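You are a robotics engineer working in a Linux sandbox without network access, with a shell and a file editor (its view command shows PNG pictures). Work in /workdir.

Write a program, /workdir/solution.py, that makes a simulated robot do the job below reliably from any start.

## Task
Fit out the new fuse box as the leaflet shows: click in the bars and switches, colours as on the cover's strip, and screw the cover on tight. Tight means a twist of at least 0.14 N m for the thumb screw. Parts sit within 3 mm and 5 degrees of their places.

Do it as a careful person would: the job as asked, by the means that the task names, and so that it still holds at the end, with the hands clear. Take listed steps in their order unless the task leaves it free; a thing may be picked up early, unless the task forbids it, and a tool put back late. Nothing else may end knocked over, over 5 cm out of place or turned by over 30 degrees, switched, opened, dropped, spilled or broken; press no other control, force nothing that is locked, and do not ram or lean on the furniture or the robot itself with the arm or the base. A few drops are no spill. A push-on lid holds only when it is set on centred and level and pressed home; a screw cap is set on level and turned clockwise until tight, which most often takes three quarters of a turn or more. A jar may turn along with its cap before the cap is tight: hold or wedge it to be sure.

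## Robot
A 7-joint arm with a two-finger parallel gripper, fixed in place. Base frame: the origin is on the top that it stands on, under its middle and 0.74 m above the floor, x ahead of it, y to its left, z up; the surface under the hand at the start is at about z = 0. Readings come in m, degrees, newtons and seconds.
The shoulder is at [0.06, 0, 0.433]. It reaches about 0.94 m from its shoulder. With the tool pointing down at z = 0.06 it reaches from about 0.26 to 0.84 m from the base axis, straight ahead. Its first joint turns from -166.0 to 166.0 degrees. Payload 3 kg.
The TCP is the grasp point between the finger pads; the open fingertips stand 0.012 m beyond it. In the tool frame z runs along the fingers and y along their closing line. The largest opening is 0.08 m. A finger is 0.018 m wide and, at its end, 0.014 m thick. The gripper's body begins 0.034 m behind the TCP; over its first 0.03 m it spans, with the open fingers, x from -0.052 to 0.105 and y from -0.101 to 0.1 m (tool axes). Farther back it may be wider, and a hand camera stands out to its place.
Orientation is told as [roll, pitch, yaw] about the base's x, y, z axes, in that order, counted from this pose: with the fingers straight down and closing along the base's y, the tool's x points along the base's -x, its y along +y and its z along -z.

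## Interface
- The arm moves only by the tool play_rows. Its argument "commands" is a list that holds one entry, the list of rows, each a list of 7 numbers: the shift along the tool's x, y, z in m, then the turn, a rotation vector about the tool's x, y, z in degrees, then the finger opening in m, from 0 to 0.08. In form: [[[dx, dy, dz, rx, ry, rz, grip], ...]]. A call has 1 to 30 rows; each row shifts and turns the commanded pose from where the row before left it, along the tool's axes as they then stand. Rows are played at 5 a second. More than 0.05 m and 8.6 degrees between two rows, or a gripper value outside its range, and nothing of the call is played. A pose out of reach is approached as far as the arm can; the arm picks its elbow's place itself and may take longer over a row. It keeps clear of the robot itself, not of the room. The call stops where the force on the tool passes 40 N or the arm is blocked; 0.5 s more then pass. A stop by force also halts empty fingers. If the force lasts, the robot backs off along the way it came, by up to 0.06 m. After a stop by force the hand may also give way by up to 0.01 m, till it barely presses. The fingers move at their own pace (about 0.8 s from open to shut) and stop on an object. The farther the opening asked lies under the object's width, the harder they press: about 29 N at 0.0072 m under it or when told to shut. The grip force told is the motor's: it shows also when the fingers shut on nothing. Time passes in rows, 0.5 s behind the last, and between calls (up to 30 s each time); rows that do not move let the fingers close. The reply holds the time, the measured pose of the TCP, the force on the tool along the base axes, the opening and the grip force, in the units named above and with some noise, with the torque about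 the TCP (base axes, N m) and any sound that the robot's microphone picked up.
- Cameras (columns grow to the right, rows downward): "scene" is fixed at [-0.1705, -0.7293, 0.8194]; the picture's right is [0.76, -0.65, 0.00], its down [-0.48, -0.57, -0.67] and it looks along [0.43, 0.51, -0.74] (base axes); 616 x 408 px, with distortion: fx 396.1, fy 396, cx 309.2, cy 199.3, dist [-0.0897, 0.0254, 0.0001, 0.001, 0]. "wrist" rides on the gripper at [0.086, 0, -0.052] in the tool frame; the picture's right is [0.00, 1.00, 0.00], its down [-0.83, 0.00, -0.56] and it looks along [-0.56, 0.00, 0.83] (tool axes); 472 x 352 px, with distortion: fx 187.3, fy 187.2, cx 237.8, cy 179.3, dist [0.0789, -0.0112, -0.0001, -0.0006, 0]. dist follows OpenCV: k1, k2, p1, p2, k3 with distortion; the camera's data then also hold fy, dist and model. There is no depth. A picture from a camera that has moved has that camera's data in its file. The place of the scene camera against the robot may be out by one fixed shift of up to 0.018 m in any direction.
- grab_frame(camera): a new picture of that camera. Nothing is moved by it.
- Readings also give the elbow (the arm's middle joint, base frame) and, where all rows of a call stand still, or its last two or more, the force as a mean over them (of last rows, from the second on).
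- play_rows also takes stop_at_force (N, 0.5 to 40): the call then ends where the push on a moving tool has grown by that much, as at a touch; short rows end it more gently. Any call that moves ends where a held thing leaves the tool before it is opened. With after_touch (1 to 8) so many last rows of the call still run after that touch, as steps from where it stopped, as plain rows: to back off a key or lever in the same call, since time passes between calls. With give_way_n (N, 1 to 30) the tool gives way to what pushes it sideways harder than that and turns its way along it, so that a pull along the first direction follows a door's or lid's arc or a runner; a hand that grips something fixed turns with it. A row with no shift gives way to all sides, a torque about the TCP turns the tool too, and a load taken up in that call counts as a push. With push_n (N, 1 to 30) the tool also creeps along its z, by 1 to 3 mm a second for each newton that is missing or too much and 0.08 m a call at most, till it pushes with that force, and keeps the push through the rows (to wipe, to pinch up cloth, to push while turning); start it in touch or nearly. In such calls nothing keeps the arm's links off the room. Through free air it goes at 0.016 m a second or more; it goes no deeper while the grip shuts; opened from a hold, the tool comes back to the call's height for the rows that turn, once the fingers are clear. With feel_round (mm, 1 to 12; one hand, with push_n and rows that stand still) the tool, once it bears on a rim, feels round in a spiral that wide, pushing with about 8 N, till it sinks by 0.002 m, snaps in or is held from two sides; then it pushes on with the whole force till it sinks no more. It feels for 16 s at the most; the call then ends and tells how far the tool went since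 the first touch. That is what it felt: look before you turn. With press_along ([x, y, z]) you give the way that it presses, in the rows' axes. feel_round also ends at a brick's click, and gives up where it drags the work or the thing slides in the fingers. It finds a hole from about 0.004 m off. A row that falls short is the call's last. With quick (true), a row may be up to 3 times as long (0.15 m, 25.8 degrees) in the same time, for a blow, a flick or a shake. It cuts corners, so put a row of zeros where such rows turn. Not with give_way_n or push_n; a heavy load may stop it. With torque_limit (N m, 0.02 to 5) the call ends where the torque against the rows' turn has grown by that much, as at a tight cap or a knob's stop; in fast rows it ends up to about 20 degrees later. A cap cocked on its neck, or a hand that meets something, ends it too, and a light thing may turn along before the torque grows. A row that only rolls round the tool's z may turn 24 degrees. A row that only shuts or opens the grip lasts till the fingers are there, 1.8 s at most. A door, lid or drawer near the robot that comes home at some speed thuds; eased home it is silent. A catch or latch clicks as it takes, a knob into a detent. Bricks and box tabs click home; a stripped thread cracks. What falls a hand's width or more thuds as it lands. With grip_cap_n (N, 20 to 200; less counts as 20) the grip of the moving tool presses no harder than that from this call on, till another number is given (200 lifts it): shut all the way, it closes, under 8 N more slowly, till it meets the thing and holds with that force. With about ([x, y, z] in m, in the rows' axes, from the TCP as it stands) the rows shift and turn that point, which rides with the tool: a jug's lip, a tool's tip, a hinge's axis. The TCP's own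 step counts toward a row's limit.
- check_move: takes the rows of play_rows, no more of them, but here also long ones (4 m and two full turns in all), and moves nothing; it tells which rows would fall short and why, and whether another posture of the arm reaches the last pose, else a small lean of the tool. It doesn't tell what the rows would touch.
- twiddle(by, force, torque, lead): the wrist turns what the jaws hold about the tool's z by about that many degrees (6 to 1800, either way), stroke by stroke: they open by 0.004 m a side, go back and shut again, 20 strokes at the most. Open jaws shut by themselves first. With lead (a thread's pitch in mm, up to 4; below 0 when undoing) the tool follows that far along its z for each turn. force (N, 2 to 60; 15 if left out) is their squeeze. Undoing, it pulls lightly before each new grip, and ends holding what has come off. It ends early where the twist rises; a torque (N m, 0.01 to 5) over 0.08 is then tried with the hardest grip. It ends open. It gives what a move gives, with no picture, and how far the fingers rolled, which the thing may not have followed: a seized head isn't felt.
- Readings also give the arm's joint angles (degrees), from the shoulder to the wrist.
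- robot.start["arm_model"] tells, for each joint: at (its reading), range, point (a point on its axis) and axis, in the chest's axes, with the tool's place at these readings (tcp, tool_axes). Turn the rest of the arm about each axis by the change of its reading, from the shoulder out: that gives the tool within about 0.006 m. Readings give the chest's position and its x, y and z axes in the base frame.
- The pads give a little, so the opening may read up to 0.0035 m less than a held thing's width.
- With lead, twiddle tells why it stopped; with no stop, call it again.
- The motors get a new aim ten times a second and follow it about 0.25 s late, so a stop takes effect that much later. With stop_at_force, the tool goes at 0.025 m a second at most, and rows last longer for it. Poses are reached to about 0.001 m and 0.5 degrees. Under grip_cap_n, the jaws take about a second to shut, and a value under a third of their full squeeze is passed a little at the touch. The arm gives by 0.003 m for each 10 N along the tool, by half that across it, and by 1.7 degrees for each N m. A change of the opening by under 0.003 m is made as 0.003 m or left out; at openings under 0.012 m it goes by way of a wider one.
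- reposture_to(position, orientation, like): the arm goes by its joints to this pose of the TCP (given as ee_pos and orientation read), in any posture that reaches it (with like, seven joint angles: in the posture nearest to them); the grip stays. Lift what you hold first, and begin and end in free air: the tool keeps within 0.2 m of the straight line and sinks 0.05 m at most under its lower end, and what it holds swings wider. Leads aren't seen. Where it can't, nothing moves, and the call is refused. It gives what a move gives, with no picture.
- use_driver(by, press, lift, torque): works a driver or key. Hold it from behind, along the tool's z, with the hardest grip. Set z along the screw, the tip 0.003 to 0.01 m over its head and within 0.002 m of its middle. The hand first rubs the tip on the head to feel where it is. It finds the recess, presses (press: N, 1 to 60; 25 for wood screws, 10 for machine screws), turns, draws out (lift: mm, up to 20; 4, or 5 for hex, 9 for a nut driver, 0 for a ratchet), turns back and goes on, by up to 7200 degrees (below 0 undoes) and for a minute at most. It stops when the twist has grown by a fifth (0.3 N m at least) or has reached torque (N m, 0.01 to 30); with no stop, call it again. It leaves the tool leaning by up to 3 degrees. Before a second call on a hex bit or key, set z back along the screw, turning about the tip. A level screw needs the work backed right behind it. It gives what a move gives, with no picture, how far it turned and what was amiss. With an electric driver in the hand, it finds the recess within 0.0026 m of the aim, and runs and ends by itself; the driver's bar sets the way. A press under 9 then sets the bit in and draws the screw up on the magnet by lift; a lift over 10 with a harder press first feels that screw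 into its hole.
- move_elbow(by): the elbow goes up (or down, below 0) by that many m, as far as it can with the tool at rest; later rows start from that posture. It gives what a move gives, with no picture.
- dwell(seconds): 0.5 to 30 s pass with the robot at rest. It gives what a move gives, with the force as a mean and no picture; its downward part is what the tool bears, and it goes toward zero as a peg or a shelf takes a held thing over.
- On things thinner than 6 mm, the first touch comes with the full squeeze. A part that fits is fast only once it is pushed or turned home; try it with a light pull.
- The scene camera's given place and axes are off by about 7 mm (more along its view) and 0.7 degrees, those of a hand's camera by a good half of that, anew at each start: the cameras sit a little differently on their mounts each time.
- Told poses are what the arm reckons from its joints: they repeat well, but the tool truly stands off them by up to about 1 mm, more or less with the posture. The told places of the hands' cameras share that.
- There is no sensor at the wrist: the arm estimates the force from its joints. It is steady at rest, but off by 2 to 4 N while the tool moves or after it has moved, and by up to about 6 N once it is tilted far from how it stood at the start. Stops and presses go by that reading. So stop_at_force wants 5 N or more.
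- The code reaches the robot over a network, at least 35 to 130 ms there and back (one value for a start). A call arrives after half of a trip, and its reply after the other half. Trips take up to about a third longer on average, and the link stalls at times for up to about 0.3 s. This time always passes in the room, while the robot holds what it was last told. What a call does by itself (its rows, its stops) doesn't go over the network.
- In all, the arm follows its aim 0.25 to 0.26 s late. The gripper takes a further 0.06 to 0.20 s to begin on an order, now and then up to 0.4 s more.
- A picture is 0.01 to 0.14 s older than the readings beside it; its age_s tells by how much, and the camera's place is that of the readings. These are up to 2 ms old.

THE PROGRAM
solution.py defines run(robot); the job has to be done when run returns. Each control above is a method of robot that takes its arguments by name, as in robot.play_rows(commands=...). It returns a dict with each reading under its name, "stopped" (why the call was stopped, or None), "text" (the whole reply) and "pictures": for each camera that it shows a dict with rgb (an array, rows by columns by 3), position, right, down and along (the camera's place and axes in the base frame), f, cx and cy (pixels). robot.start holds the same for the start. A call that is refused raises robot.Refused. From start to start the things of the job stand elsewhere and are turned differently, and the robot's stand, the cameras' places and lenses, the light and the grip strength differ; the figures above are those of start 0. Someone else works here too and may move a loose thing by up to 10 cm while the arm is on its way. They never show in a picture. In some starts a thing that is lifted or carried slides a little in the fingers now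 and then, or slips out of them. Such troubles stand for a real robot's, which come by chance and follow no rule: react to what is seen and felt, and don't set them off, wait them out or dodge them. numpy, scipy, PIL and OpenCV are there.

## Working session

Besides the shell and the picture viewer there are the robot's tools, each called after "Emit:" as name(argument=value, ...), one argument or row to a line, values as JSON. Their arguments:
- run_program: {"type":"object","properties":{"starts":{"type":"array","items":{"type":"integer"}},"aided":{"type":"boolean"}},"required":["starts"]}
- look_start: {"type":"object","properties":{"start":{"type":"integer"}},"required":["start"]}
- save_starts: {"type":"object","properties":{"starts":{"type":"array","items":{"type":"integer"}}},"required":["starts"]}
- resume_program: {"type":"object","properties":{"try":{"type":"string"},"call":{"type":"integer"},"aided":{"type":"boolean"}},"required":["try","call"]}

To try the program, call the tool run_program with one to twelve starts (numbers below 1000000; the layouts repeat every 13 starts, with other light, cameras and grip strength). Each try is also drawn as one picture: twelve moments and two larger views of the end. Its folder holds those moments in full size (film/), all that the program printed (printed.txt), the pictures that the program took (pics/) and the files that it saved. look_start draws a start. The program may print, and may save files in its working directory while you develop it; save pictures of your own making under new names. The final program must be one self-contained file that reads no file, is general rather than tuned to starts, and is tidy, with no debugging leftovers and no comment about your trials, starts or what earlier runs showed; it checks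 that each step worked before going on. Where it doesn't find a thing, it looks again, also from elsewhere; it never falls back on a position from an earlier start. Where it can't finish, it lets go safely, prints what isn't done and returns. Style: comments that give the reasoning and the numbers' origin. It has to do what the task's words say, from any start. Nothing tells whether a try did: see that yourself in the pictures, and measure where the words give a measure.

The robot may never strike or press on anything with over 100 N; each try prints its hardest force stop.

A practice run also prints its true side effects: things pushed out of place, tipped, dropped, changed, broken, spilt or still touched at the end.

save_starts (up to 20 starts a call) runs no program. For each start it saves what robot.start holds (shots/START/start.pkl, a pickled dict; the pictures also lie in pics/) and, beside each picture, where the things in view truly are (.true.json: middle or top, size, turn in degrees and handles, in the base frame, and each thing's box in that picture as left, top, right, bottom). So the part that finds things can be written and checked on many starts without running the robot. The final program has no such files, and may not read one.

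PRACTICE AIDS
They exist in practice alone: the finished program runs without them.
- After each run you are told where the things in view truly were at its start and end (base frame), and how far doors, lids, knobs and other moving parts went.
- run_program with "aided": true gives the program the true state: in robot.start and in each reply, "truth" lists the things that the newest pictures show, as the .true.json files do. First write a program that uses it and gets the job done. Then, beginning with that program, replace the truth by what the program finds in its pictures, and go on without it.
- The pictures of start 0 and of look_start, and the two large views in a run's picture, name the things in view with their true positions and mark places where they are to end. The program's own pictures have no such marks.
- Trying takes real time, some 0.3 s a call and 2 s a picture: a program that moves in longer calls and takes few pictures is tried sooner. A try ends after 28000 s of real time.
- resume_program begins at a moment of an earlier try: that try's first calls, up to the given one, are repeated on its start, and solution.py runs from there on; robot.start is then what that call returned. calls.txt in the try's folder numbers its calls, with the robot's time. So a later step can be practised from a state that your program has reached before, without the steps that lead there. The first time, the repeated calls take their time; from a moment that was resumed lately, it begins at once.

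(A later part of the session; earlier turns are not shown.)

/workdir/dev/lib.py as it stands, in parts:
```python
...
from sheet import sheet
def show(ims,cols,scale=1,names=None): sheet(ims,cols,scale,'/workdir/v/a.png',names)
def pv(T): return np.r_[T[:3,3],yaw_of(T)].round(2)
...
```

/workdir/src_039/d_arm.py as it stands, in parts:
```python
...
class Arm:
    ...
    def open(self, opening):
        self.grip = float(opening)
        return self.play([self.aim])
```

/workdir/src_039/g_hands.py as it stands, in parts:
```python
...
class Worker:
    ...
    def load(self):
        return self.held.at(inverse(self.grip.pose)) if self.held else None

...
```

View /workdir/runs/039_start80/film.png

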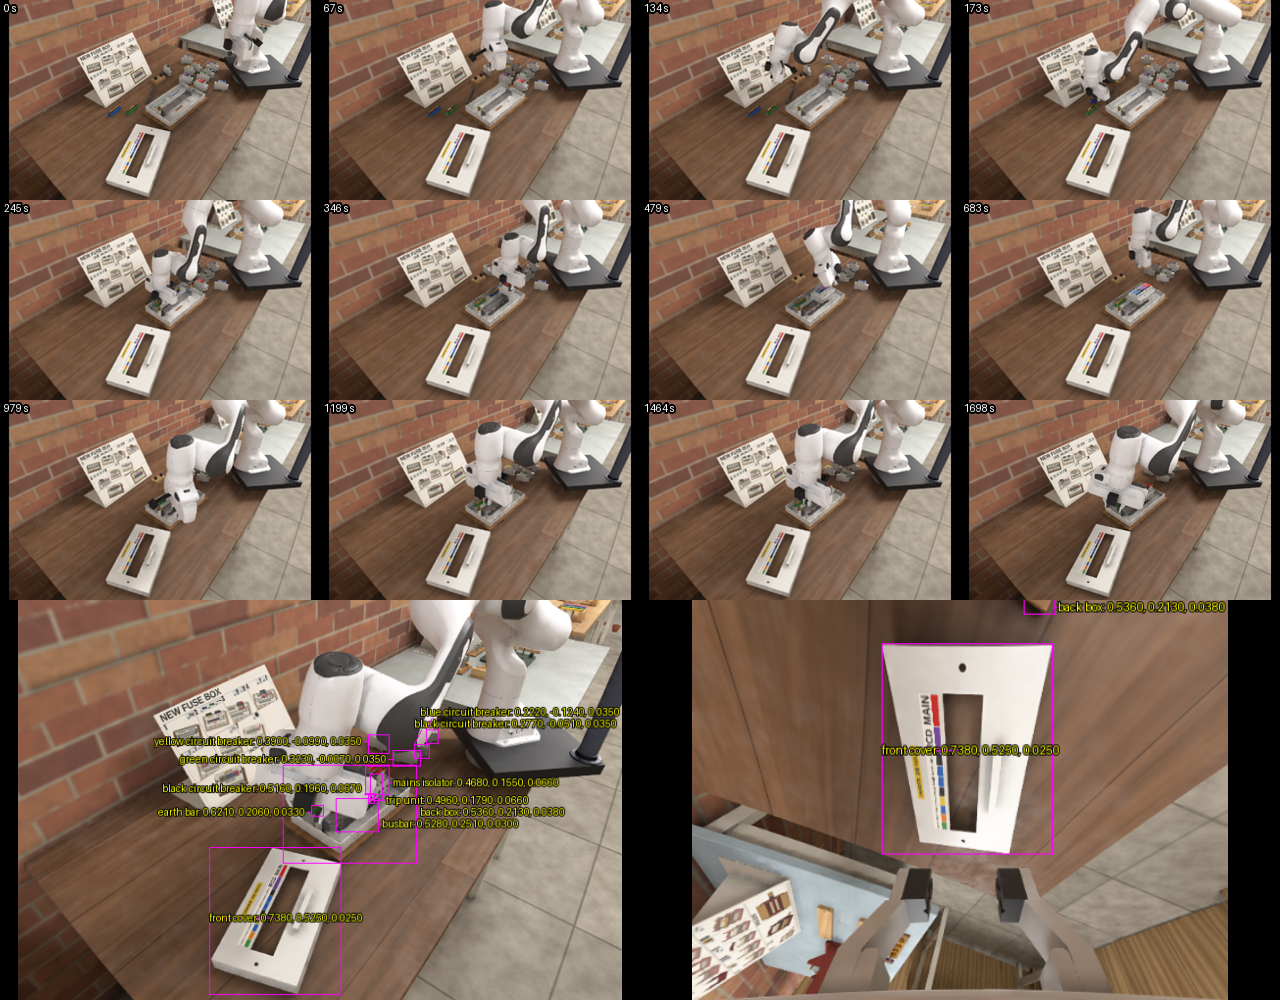

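View /workdir/runs/039_start81/film.png

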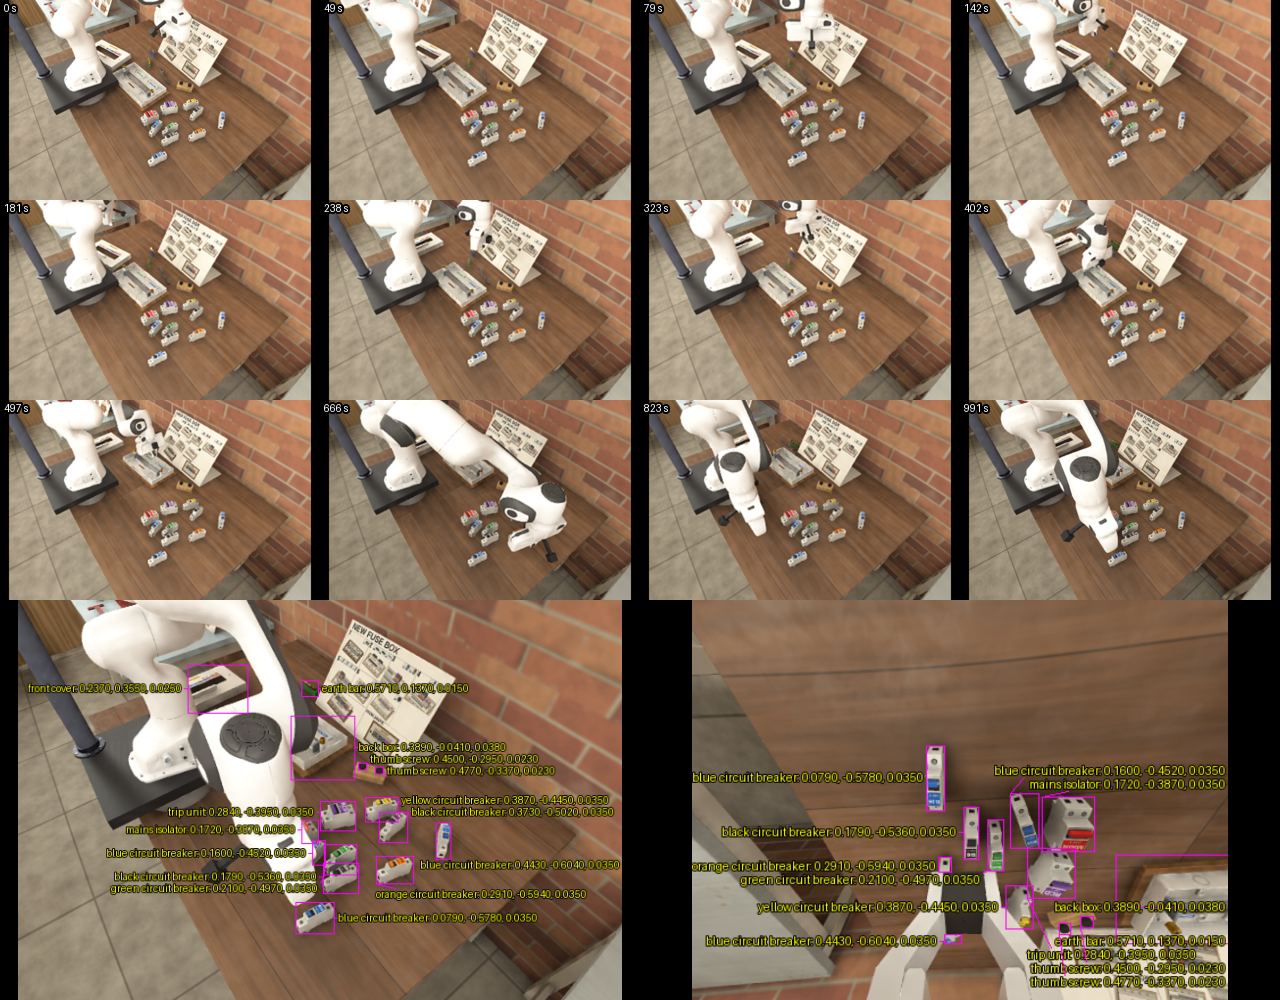

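View /workdir/runs/039_start83/film.png

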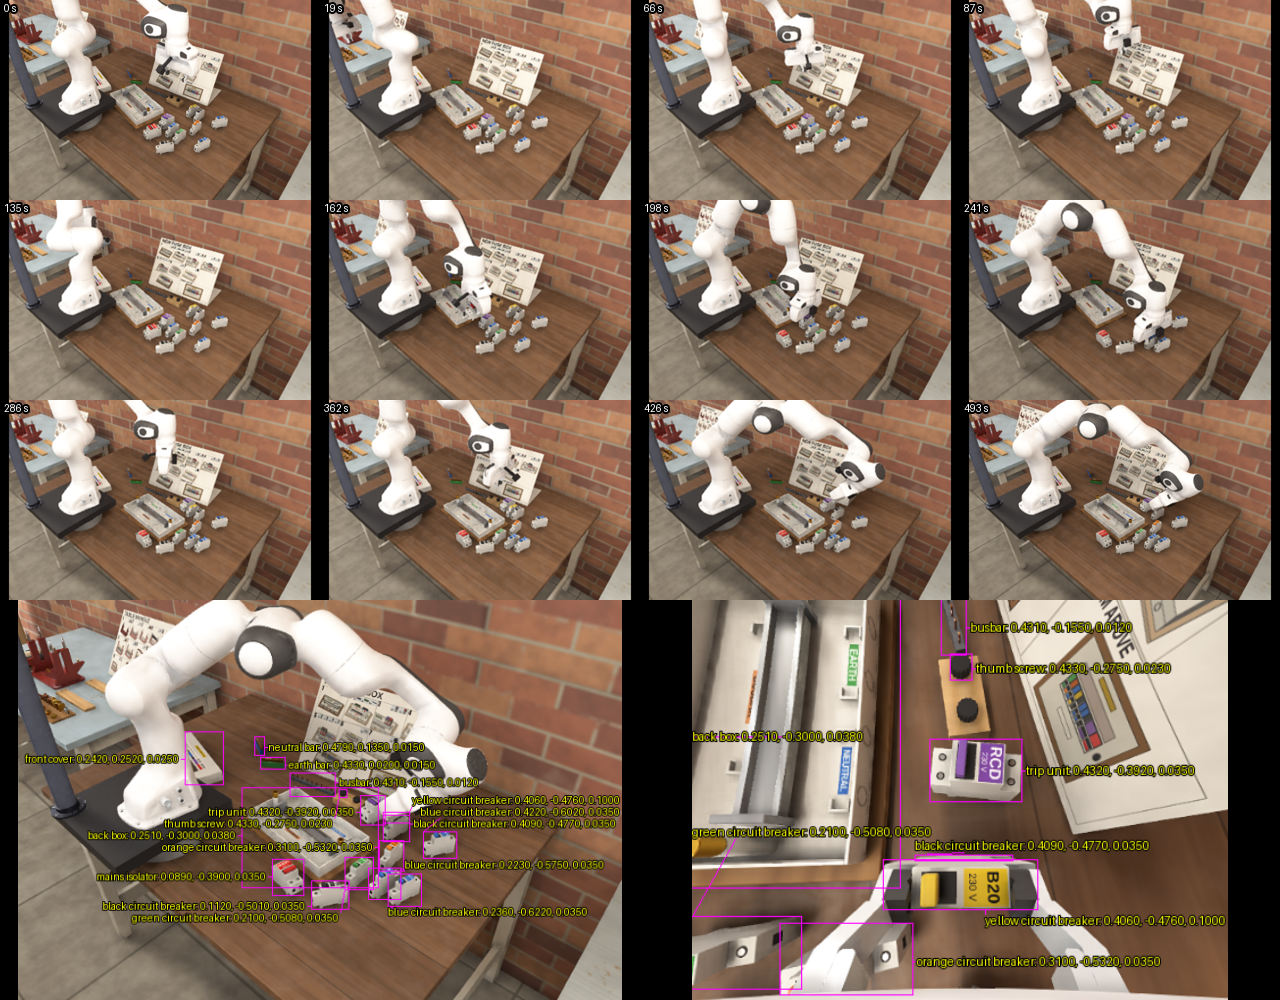

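```bash
cd /workdir; ls runs/039_start80/pics | head -400 | tr '\n' ' ' | cut -c1-3000; echo; head -5 runs/039_start80/calls.txt; cat runs/039_start80/pics/$(ls runs/039_start80/pics | grep json | sed -n 30p); cat dev/hook.py
```

```text
000_scene.json 000_scene.png 000_wrist.json 000_wrist.png 003_wrist.json 003_wrist.png 006_wrist.json 006_wrist.png 008_wrist.json 008_wrist.png 010_wrist.json 010_wrist.png 012_wrist.json 012_wrist.png 015_wrist.json 015_wrist.png 017_wrist.json 017_wrist.png 019_wrist.json 019_wrist.png 021_wrist.json 021_wrist.png 029_wrist.json 029_wrist.png 035_wrist.json 035_wrist.png 041_wrist.json 041_wrist.png 049_wrist.json 049_wrist.png 056_wrist.json 056_wrist.png 063_wrist.json 063_wrist.png 073_wrist.json 073_wrist.png 083_wrist.json 083_wrist.png 095_wrist.json 095_wrist.png 104_wrist.json 104_wrist.png 108_wrist.json 108_wrist.png 126_wrist.json 126_wrist.png 135_wrist.json 135_wrist.png 138_wrist.json 138_wrist.png 156_wrist.json 156_wrist.png 165_wrist.json 165_wrist.png 168_wrist.json 168_wrist.png 183_wrist.json 183_wrist.png 186_wrist.json 186_wrist.png 199_wrist.json 199_wrist.png 208_wrist.json 208_wrist.png 211_wrist.json 211_wrist.png 222_wrist.json 222_wrist.png 228_wrist.json 228_wrist.png 238_wrist.json 238_wrist.png 241_wrist.json 241_wrist.png 252_wrist.json 252_wrist.png 258_wrist.json 258_wrist.png 267_wrist.json 267_wrist.png 270_wrist.json 270_wrist.png 280_wrist.json 280_wrist.png 286_wrist.json 286_wrist.png 295_wrist.json 295_wrist.png 298_wrist.json 298_wrist.png 307_wrist.json 307_wrist.png 316_wrist.json 316_wrist.png 326_wrist.json 326_wrist.png 337_wrist.json 337_wrist.png 346_wrist.json 346_wrist.png 350_wrist.json 350_wrist.png 359_wrist.json 359_wrist.png 365_wrist.json 365_wrist.png 378_wrist.json 378_wrist.png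 383_wrist.json 383_wrist.png 390_wrist.json 390_wrist.png 396_wrist.json 396_wrist.png 400_wrist.json 400_wrist.png 411_wrist.json 411_wrist.png 417_wrist.json 417_wrist.png 423_wrist.json 423_wrist.png 429_wrist.json 429_wrist.png 436_wrist.json 436_wrist.png 441_wrist.json 441_wrist.png 447_wrist.json 447_wrist.png 453_wrist.json 453_wrist.png 461_wrist.json 461_wrist.png 468_wrist.json 468_wrist.png 474_wrist.json 474_wrist.png 480_wrist.json 480_wrist.png 487_wrist.json 487_wrist.png 499_wrist.json 499_wrist.png 505_wrist.json 505_wrist.png 511_wrist.json 511_wrist.png 518_wrist.json 518_wrist.png 528_wrist.json 528_wrist.png 534_wrist.json 534_wrist.png 540_wrist.json 540_wrist.png 547_wrist.json 547_wrist.png 554_wrist.json 554_wrist.png 560_wrist.json 560_wrist.png 566_wrist.json 566_wrist.png 572_wrist.json 572_wrist.png 582_wrist.json 582_wrist.png 588_wrist.json 588_wrist.png 594_wrist.json 594_wrist.png 601_wrist.json 601_wrist.png 612_wrist.json 612_wrist.png 618_wrist.json 618_wrist.png 624_wrist.json 624_wrist.png 631_wrist.json 631_wrist.png 638_wrist.json 638_wrist.png 645_wrist.json 645_wrist.png 651_wrist.json 651_wrist.png 658_wrist.json 658_wrist.png 669_wrist.json 669_wrist.png 676_wrist.json 676_wrist.png 682_wrist.json 682_wrist.png 689_wrist.json 689_wrist.png 700_wrist.json 700_wrist.png 706_wrist.json 706_wrist.png 712_wrist.json 712_wrist.png 718_wrist.json 718_wrist.png 729_wrist.jso

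1 0.8 s play_rows
2 4.0 s play_rows
3 4.1 s grab_frame
4 5.5 s play_rows
5 5.5 s grab_frame
{"position": [0.4623, 0.1942, 0.1064], "right": [-0.6515, 0.7587, -0.0018], "down": [0.6267, 0.5394, 0.5624], "along": [0.4277, 0.3653, -0.8268], "f": 187.3, "cx": 237.8, "cy": 179.3, "fy": 187.2, "dist": [0.0789, -0.0112, -0.0001, -0.0006, 0], "model": "radial", "age_s": 0.025}
# ================= development hook =================
import pickle,time,traceback,sys
np.set_printoptions(precision=1,suppress=True,linewidth=200)
_LOG=open('log.txt','w');_D=[0];_X=[0];_N=[0];_P=[0];_J=[None];_T0=time.process_time()
def log(*a): print(f'{_N[0]:4d} '+' '*_D[0],*a,file=_LOG,flush=True)
def _f(x):
    if isinstance(x,Thing): return f'{x.name}@{twist(x.pose).round(1)}'
    if isinstance(x,np.ndarray): return str(twist(x).round(1)) if x.shape==(4,4) else str(x.round(1))
    if isinstance(x,(list,tuple)): return '['+','.join(_f(v) for v in x[:3])+']'
    if isinstance(x,float): return f'{x:.2f}'
    return '' if callable(x) or hasattr(x,'__next__') or isinstance(x,(Photo,dict)) else str(x)
def _wrap(cls,name,after=None):
    f=getattr(cls,name)
    def g(self,*a,**k):
        log(name,*map(_f,a));_D[0]+=1
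        try:
            r=f(self,*a,**k)
            if after: after(self,r,*a)
            return r
        except (Trouble,Stuck) as t:
            if not hasattr(t,'told'): t.told=1;log('TROUBLE',t)
            raise
        finally: _D[0]-=1
    setattr(cls,name,g)
def _state(job):
    return dict(things=[(t.name,t.shape.prisms,t.pose,t.colours,t.lost) for t in job.bench.things],wanted=job.bench.wanted,fix=job.eye.fix,mount=job.eye.mount,
      table=job.table and (job.table.grid,job.table.mask),slots=job.slots,done=job.done,call=_N[0],aim=job.arm.aim,pose=job.arm.pose,grip=job.arm.grip,
      held=job.held and job.bench.things.index(job.held),hold=job.grip and tuple(job.grip))
def _restore(job,s):
    job.bench.things=[]
    for n,p,T,c,l in s['things']:
        t=Thing(n,Shape(p),T);t.colours,t.lost=c,l;job.bench.things.append(t)
    back=next((l.pose for l in job.bench.named('leaflet')),job.bench.box.pose@shift(y=220));job.bench.fixtures=[STAND,Thing('wall',WALL,upright(*back[:2,3],yaw_of(back)))]
    job.bench.wanted=s['wanted'];job.eye.fix=s['fix'];job.eye.mount=s['mount'];job.eye.calibrated=True;job.slots=s['slots'];job.done=s['done']
    job.table=Table.__new__(Table);job.table.grid,job.table.mask=s['table'];job.arm.grip=s['grip']
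    job.held=None if s['held'] is None else job.bench.things[s['held']];job.grip=s['hold'] and Grip(*s['hold'])
class _Spy:
    def __init__(s,r): s.r=r;s.start=r.start;s.Refused=r.Refused
    def __getattr__(s,n):
        def g(**k):
            try: r=getattr(s.r,n)(**k)
            except s.Refused as e: log('REFUSED',n,str(e)[:200]);raise
            _N[0]+=1
            if n=='reposture_to' and not r['stopped']: log('untwist',_J[0].arm.reply['joint angles'],'->',r['joint angles']);return r
            o={a:b for a,b in k.items() if a not in('commands','press_along')}
            if n=='grab_frame':
                _P[0]+=1
                if _J[0].table: pickle.dump(dict(pic=dict(r['pictures']['wrist']),pose=_J[0].arm.pose,width=_J[0].arm.width,state={**_state(_J[0]),'table':None,'things':[(*t[:3],[],t[4]) for t in _state(_J[0])['things']]}),open(f'p{_N[0]:04d}.pkl','wb'))
                else: pickle.dump(dict(pic=dict(r['pictures']['wrist']),pose=_J[0].arm.pose,width=_J[0].arm.width),open(f'p{_N[0]:04d}.pkl','wb'))
                log('photo')
            elif n=='check_move':
                if 'fall short' in r['text']: log('CHECK',r['text'][:260].replace('\n',' '))
            elif o or r['stopped'] or r.get('heard') or n!='play_rows':
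                log('>',n[:7],o,np.array(r['ee_pos'])*1000,'F',r['ft_force'],'w',round(r['width']*1000,1),'STOP '+str(r['stopped'])[:110] if r['stopped'] else '','HEARD '+str(r['heard']) if r.get('heard') else '',' | '.join(l for l in r['text'].split('\n') if not l.startswith(('joint','mean f','stops so','clock','ee_pos','ft_force','width','elbow','chest','heard','stopped','grasp_f'))) if n in('twiddle','reposture_to') or 'feel_round' in k or 'torque_limit' in k else '')
            return r
        return g
def _things(job,*_):
    log('fix',_f(job.eye.fix),'cpu',round(time.process_time()-_T0))
    for t in job.bench.things: log(_f(t),min(('blue','black','green','yellow','orange','red','purple'),key=lambda c:hue_cost(t.colours,c)) if t.colours else '')
_wrap(Job,'survey',_things)
for _n in 'pick_out nudge shift_cover complete set_aside drag put_down make_way fit_bar fit_switch fit_cover bring fit_screw'.split():
    if hasattr(Job,_n): _wrap(Job,_n)
_wrap(Job,'find_again',lambda j,r,t:log('found',_f(t)))
_wrap(Job,'read_cover',lambda j,r:log(j.slots and [s[0] for s in j.slots]))
_wrap(Job,'place_box',lambda j,r:log('merit',round(box_merit(j.bench.box.pose,j.bench.tall)),_f(j.bench.box)))
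_wrap(Job,'grasp',lambda j,r,*a:log('NO REACH') if not r else log('grip',_f(j.grip.pose@FINGERS_DOWN),'w',round(j.arm.width,1),'q',j.arm.reply['joint angles']))
_wrap(Job,'push_home',lambda j,r,*a:log('clicked' if r else 'NO CLICK',j.held and _f(inverse(j.bench.box.pose)@j.held.pose)))
_wrap(Job,'tighten',lambda j,r,*a:(j.rise(),j.photo(),log('tight',r,j.arm.reply['joint angles'])))
_fit=fit;_last=[]
def fit(things,*a,**k):
    r=_fit(things,*a,**k);_last.append((round(float(r[0][0]),2),int(r[1][0])));return r
_pin=pin_down
def pin_down(g,ph,o):
    r=_pin(g,ph,o);log('pin',len(g),g[0].middle,'->',None if r is None else (g[0].at(r).middle,r[2,:3].round(2).tolist(),round(fit_freely(g[0].at(r),ph,o),1)),'cpu',round(time.process_time()-_T0));return r
_refresh=Bench.refresh
def _r(self,t,ph):
    T=t.pose;_last.clear();r=_refresh(self,t,ph);d=apart(T,t.pose)
    if r is False or d[0]>2 or d[1]>2 or t.name=='box': log('refresh',t.name,r,_last,'moved',twist(inverse(T)@t.pose).round(1))
    return r
Bench.refresh=_r
_mh=Job.measure_hold
def _m(self,ph):
    T=self.grip.pose;_last.clear();r=_mh(self,ph);log('hold',r,[s for s,_ in _last][:8],_f(self.grip.pose@FINGERS_DOWN));return r
Job.measure_hold=_m
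_op=Arm.open
def _o(self,w):
    r=_op(self,w)
    if w==0: log('shut',round(self.width,1))
    return r
Arm.open=_o
_play=Arm.play
def _p(self,poses,**o):
    r=_play(self,poses,**o)
    if not r and not self.reply['stopped'] and 'push_n' not in o: log('SHORT',_f(poses[-1]),_f(self.pose),self.reply['joint angles'],self.reply['text'][:200].replace('\n',' '))
    return r
Arm.play=_p
_persist=Job.persist;_K=[-1]
def _ps(self,action,*a):
    _K[0]+=1;pickle.dump(_state(self),open(f's{_K[0]:02d}.pkl','wb'));log('=== step',_K[0],'clock',self.arm.reply['clock'],'cpu',round(time.process_time()-_T0))
    if _K[0]>STOP_AFTER: raise Stuck('dev stop')
    if _K[0]>=SKIP_TO: _persist(self,action,*a)
Job.persist=_ps
_init=Job.__init__
def _i(self,robot):
    _init(self,robot);_J[0]=self
    if STATE: s=pickle.loads(STATE);_restore(self,s);_N[0]=s['call']+_X[0]
Job.__init__=_i
_run=run
def run(robot):
    spy=_Spy(robot)
    if STATE:
        Job.survey=lambda s:True
        if 'wrist' not in robot.start.get('pictures',{}): spy.start={**robot.start,'pictures':robot.grab_frame(camera='wrist')['pictures']};_X[0]=1
    try: _run(spy)
    except Exception: log(traceback.format_exc());print(traceback.format_exc()[-600:])
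    log('END photos',_P[0],'cpu',round(time.process_time()-_T0),'clock',_J[0].arm.reply['clock'])
_sits=Job.sits
def _s(self,t,seat):
    r=_sits(self,t,seat);h=self.bench.box.pose@seat;top=(0,0,t.shape.high[2]);log('SITS',r,t.name,_last[-1],(carry(inverse(h)@t.pose,top)-top).round(1));return r
Job.sits=_s
```

```bash
cd /workdir; cat > dev/cs.py <<'EOF'
"""cs.py RUN n1 n2 ... -> v/a.png contact sheet of pics"""
import sys,cv2,numpy as np,json
run=sys.argv[1];ims=[]
for n in sys.argv[2:]:
    im=cv2.imread(f'/workdir/runs/{run}/pics/{int(n):03d}_wrist.png');j=json.load(open(f'/workdir/runs/{run}/pics/{int(n):03d}_wrist.json'))
    cv2.putText(im,f"{n} {[round(v*1000) for v in j['position']]}",(4,16),0,.5,(0,255,255),1);ims.append(im)
c=3
while len(ims)%c: ims.append(ims[0]*0)
cv2.imwrite('/workdir/v/a.png',np.vstack([np.hstack(ims[i:i+c]) for i in range(0,len(ims),c)]))
EOF
python dev/cs.py 039_start80 252 258 267 270 280 286 295 298 307 316 326 337; sed -n 235,345p runs/039_start80/calls.txt | awk '{printf "%s:%s:%s ", $1,$2,substr($4,1,5)}'
```

```text
235:414.4:play_ 236:414.5:grab_ 237:416.2:play_ 238:420.1:play_ 239:420.1:grab_ 240:422.5:play_ 241:423.7:play_ 242:424.5:play_ 243:426.7:play_ 244:428.9:play_ 245:430.0:play_ 246:431.4:play_ 247:432.4:play_ 248:432.5:grab_ 249:433.9:play_ 250:435.4:play_ 251:438.4:play_ 252:438.5:check 253:439.7:play_ 254:439.8:grab_ 255:440.8:play_ 256:445.0:play_ 257:446.7:play_ 258:448.4:play_ 259:451.6:play_ 260:451.7:check 261:452.9:play_ 262:453.0:grab_ 263:454.8:play_ 264:458.6:play_ 265:458.6:grab_ 266:461.1:play_ 267:462.3:play_ 268:463.1:play_ 269:465.3:play_ 270:467.5:play_ 271:468.7:play_ 272:470.1:play_ 273:471.1:play_ 274:471.1:grab_ 275:472.7:play_ 276:475.6:play_ 277:479.0:play_ 278:480.7:repos 279:481.6:repos 280:481.7:check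 281:483.7:play_ 282:483.8:grab_ 283:484.7:play_ 284:489.5:play_ 285:490.4:play_ 286:492.9:play_ 287:493.9:repos 288:496.4:play_ 289:497.6:repos 290:497.7:check 291:499.1:play_ 292:499.2:grab_ 293:500.3:play_ 294:507.4:play_ 295:508.4:play_ 296:509.9:play_ 297:510.8:play_ 298:512.6:play_ 299:515.6:play_ 300:515.7:check 301:517.1:play_ 302:517.2:grab_ 303:518.2:play_ 304:522.4:play_ 305:524.1:play_ 306:525.9:play_ 307:528.7:play_ 308:530.5:repos 309:530.6:check 310:531.8:play_ 311:531.9:grab_ 312:533.7:play_ 313:537.5:play_ 314:537.6:grab_ 315:540.0:play_ 316:541.2:play_ 317:542.0:play_ 318:544.2:play_ 319:546.4:play_ 320:547.6:play_ 321:549.0:play_ 322:550.0:play_ 323:550.1:grab_ 324:551.7:play_ 325:553.1:play_ 326:555.3:play_ 327:555.4:check 328:557.4:play_ 329:557.5:grab_ 330:558.7:play_ 331:563.5:play_ 332:565.2:play_ 333:566.2:play_ 334:567.6:play_ 335:568.8:play_ 336:570.8:play_ 337:572.5:repos 338:574.7:play_ 339:574.8:check 340:576.2:play_ 341:576.3:grab_ 342:590.6:play_ 343:593.4:play_ 344:593.5:check 345:594.7:play_ 
```

View /workdir/v/a.png

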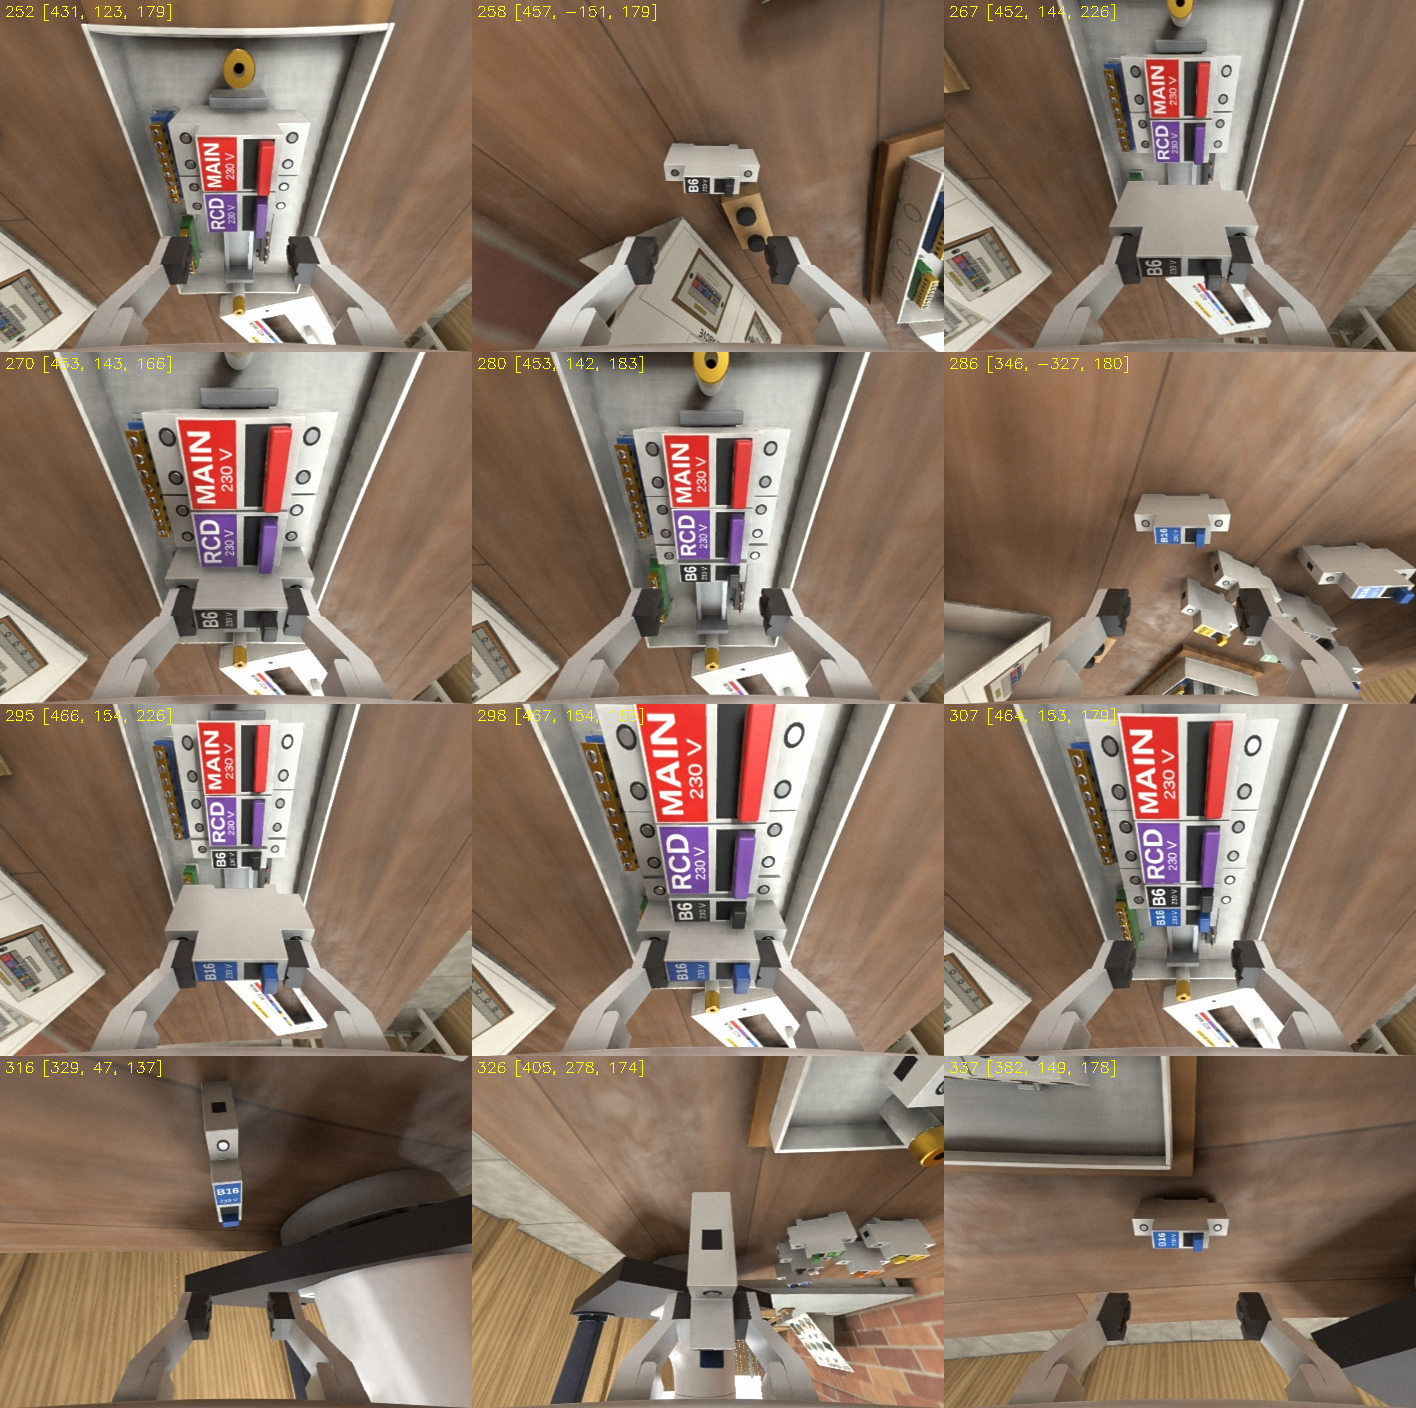

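```bash
cd /workdir; python dev/cs.py 039_start80 346 350 359 365 378 383 390 396 400 411 417 423; grep grab runs/039_start80/calls.txt | awk '{printf "%s:%s ", $1,$2}'; echo;  sed -n 345,400p runs/039_start80/calls.txt | awk '{printf "%s:%s:%s ", $1,$2,substr($4,1,5)}'
```

```text
3:4.1 5:5.5 7:7.2 9:8.7 11:10.2 13:11.8 15:13.4 17:14.9 19:16.5 25:58.3 30:64.8 35:71.4 41:82.2 47:118.3 53:125.7 61:137.3 70:151.6 80:166.6 88:178.9 91:185.4 107:208.9 115:221.1 118:227.5 134:251.1 142:263.9 145:270.4 158:287.5 161:294.0 173:321.9 181:333.8 184:339.2 194:353.5 200:359.4 209:374.0 212:379.5 222:394.3 228:402.4 236:414.5 239:420.1 248:432.5 254:439.8 262:453.0 265:458.6 274:471.1 282:483.8 292:499.2 302:517.2 311:531.9 314:537.6 323:550.1 329:557.5 341:576.3 346:594.7 352:601.7 357:636.6 361:640.2 372:657.2 377:686.6 383:693.5 389:716.9 395:723.4 400:746.2 405:779.8 411:786.9 418:826.7 425:833.9 430:862.9 436:869.9 443:903.8 454:920.6 460:950.4 466:957.4 472:986.7 482:999.1 487:1033.8 493:1040.3 500:1074.4 507:1081.6 512:1116.3 518:1123.5 524:1155.7 534:1169.4 539:1202.3 545:1210.2 552:1244.0 563:1259.4 568:1294.3 574:1301.0 581:1334.8 588:1342.2 594:1379.2 600:1386.0 607:1418.5 618:1434.2 624:1469.9 630:1477.0 637:1506.0 648:1521.0 653:1554.4 659:1561.1 665:1598.0 676:1614.7 681:1647.6 687:1654.8 693:1687.6 
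345:594.7:play_ 346:594.7:grab_ 347:596.0:play_ 348:598.8:play_ 349:600.3:repos 350:600.4:check 351:601.6:play_ 352:601.7:grab_ 353:633.5:play_ 354:635.1:play_ 355:635.1:check 356:636.5:play_ 357:636.6:grab_ 358:638.4:play_ 359:638.5:check 360:640.1:play_ 361:640.2:grab_ 362:642.0:play_ 363:645.0:play_ 364:646.4:play_ 365:647.8:play_ 366:649.0:play_ 367:651.0:play_ 368:654.4:play_ 369:655.8:repos 370:655.9:check 371:657.1:play_ 372:657.2:grab_ 373:683.1:play_ 374:685.3:play_ 375:685.4:check 376:686.5:play_ 377:686.6:grab_ 378:687.9:play_ 379:690.8:play_ 380:692.2:repos 381:692.2:check 382:693.4:play_ 383:693.5:grab_ 384:710.9:play_ 385:714.1:play_ 386:715.5:repos 387:715.6:check 388:716.8:play_ 389:716.9:grab_ 390:718.1:play_ 391:720.9:play_ 392:722.0:repos 393:722.1:check 394:723.3:play_ 395:723.4:grab_ 396:743.1:play_ 397:744.8:play_ 398:744.9:check 399:746.1:play_ 400:746.2:grab_ 
```

View /workdir/v/a.png

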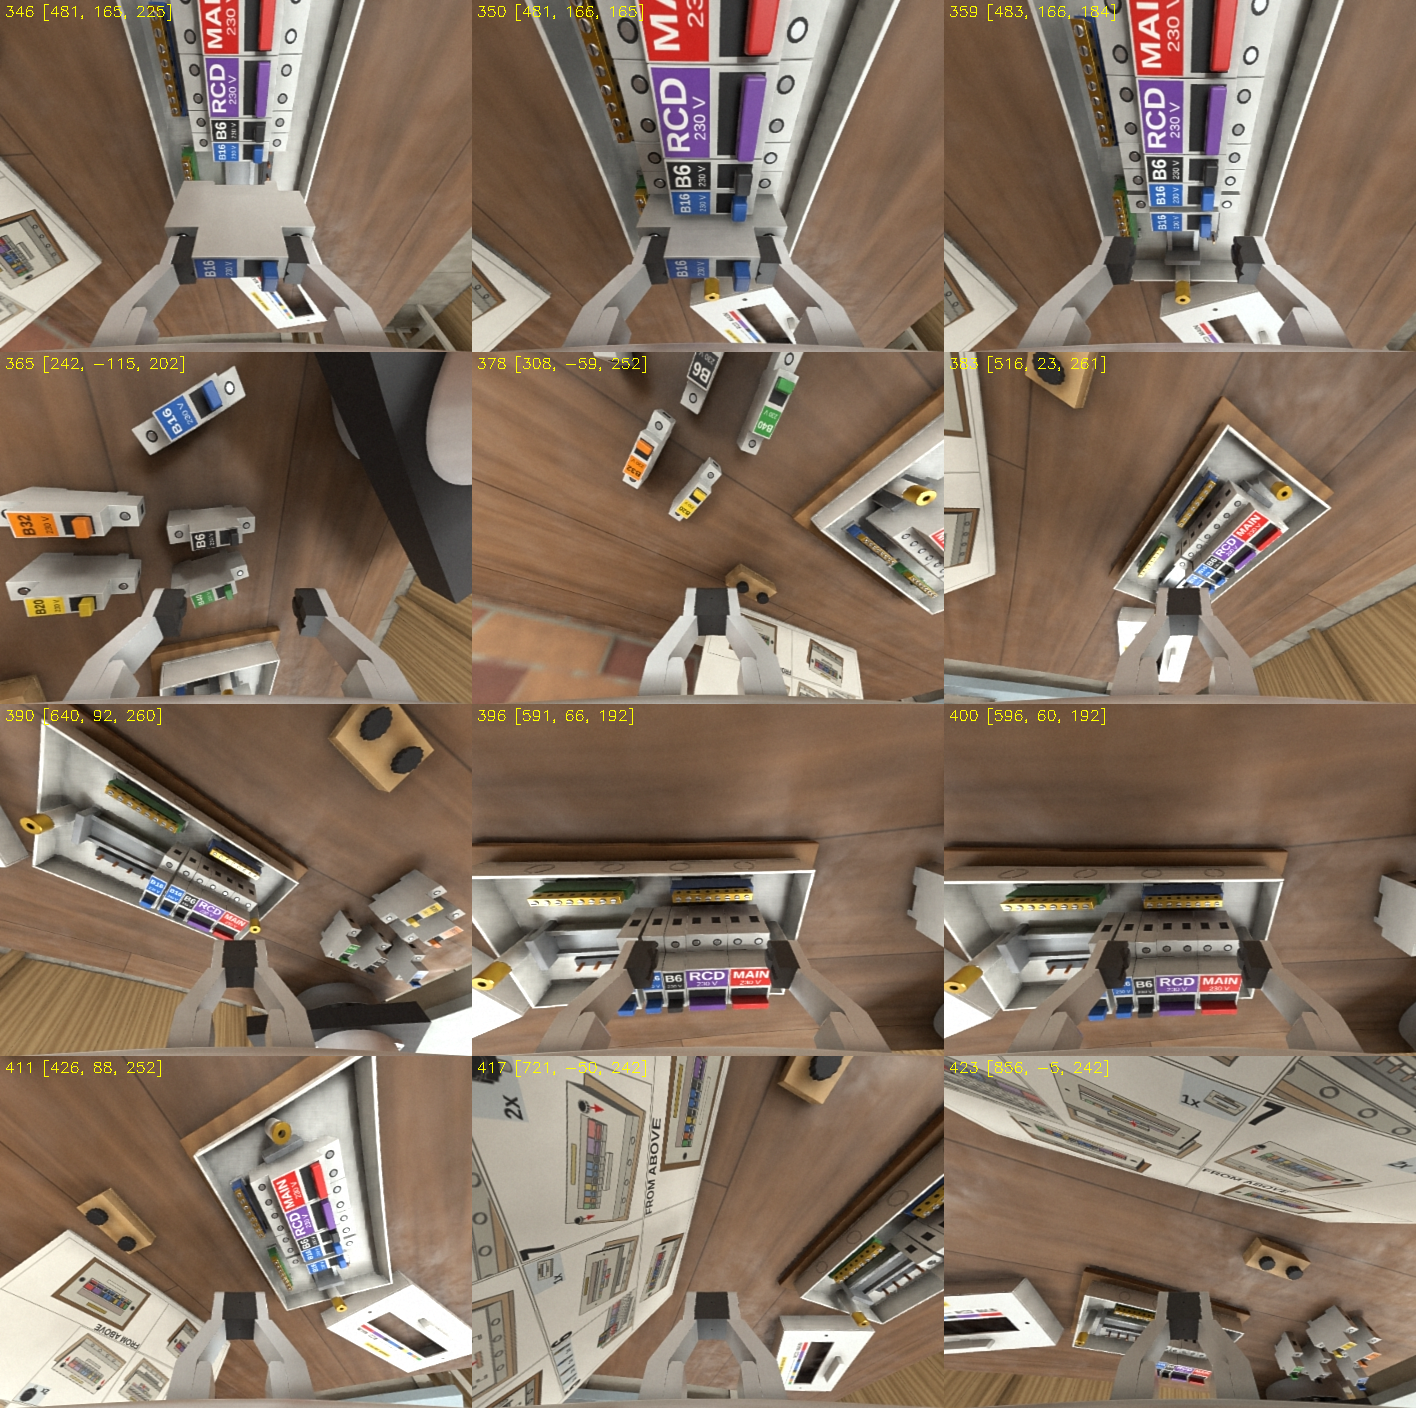

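```bash
cd /workdir; for r in 81 83; do echo == $r; paste <(grep grab runs/039_start$r/calls.txt | awk '{printf "%s:%s\n", $1,$2}') <(ls runs/039_start$r/pics | grep wrist.json | tail -n +2| cut -c1-3) | awk '{printf "%s=%s ",$2,$1}'; echo; done
```

```text
== 81
003=3:3.4 005=5:5.1 008=7:6.9 010=9:8.6 013=11:10.9 015=13:13.2 017=15:14.9 020=17:16.7 022=19:18.2 030=25:58.8 036=30:66.4 042=35:75.0 050=41:86.6 056=46:122.6 062=51:130.3 070=57:142.2 077=63:153.2 084=69:162.7 092=76:175.5 099=82:183.2 106=88:198.7 116=97:214.4 130=109:244.4 141=119:261.9 147=124:280.2 153=130:287.6 160=136:313.0 171=146:332.9 183=157:355.0 194=167:371.3 208=180:396.0 226=196:424.8 236=206:441.4 252=221:470.0 261=229:484.6 278=245:510.6 287=253:526.8 293=259:532.9 300=265:555.3 306=271:562.6 311=276:577.5 317=281:596.6 323=287:615.5 329=293:622.7 336=299:640.0 341=304:661.6 348=310:669.1 353=315:684.1 359=321:698.3 366=327:705.8 372=333:724.8 377=338:737.0 384=344:745.2 390=350:759.3 396=356:766.5 403=362:784.0 408=367:802.5 414=373:811.3 421=379:824.2 426=384:832.0 431=389:839.7 436=394:846.8 441=399:858.4 447=404:882.4 452=409:899.5 458=415:906.8 464=421:924.5 470=426:941.6 475=431:964.4 481=437:971.8 487=443:984.3 
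== 83
003=3:3.3 005=5:4.9 008=7:7.2 010=9:9.5 012=11:11.2 015=13:12.8 017=15:14.6 019=17:17.0 022=19:18.7 032=27:62.5 038=32:69.8 044=37:77.4 052=43:88.9 061=50:129.3 068=56:136.8 077=63:153.4 086=71:166.8 098=81:190.9 107=89:203.9 117=98:221.1 126=106:233.2 137=116:252.5 152=129:276.1 159=135:289.1 171=146:304.3 178=152:331.2 183=157:336.7 190=163:370.3 197=169:382.4 206=178:397.7 217=188:410.4 223=194:418.2 230=200:426.0 236=206:433.9 242=212:441.7 249=218:449.5 255=224:457.3 261=230:465.1 267=236:472.9 274=242:480.7 280=248:488.5 
```

```bash
cd /workdir; python dev/cs.py 039_start81 116 130 141 147 153 160 171 183 194 208 226 236 252 261 278; cp v/a.png v/b.png; python dev/cs.py 039_start83 126 137 152 159 171 178 183 190 197 206 217 223; sed -n 225,256p runs/039_start81/calls.txt | awk '{printf "%s:%s:%s ", $1,$2,substr($4,1,5)}'
```

```text
225:480.2:repos 226:480.4:check 227:483.5:play_ 228:484.4:repos 229:484.6:grab_ 230:485.6:play_ 231:490.7:play_ 232:491.7:play_ 233:492.5:play_ 234:496.6:play_ 235:497.4:play_ 236:498.4:play_ 237:500.1:play_ 238:502.1:play_ 239:503.5:repos 240:504.9:repos 241:506.0:repos 242:508.6:play_ 243:508.8:check 244:510.4:play_ 245:510.6:grab_ 246:513.1:play_ 247:514.0:play_ 248:516.5:play_ 249:522.7:play_ 250:524.8:repos 251:524.9:check 252:526.7:play_ 253:526.8:grab_ 254:527.7:play_ 255:529.7:play_ 256:531.1:play_ 
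```

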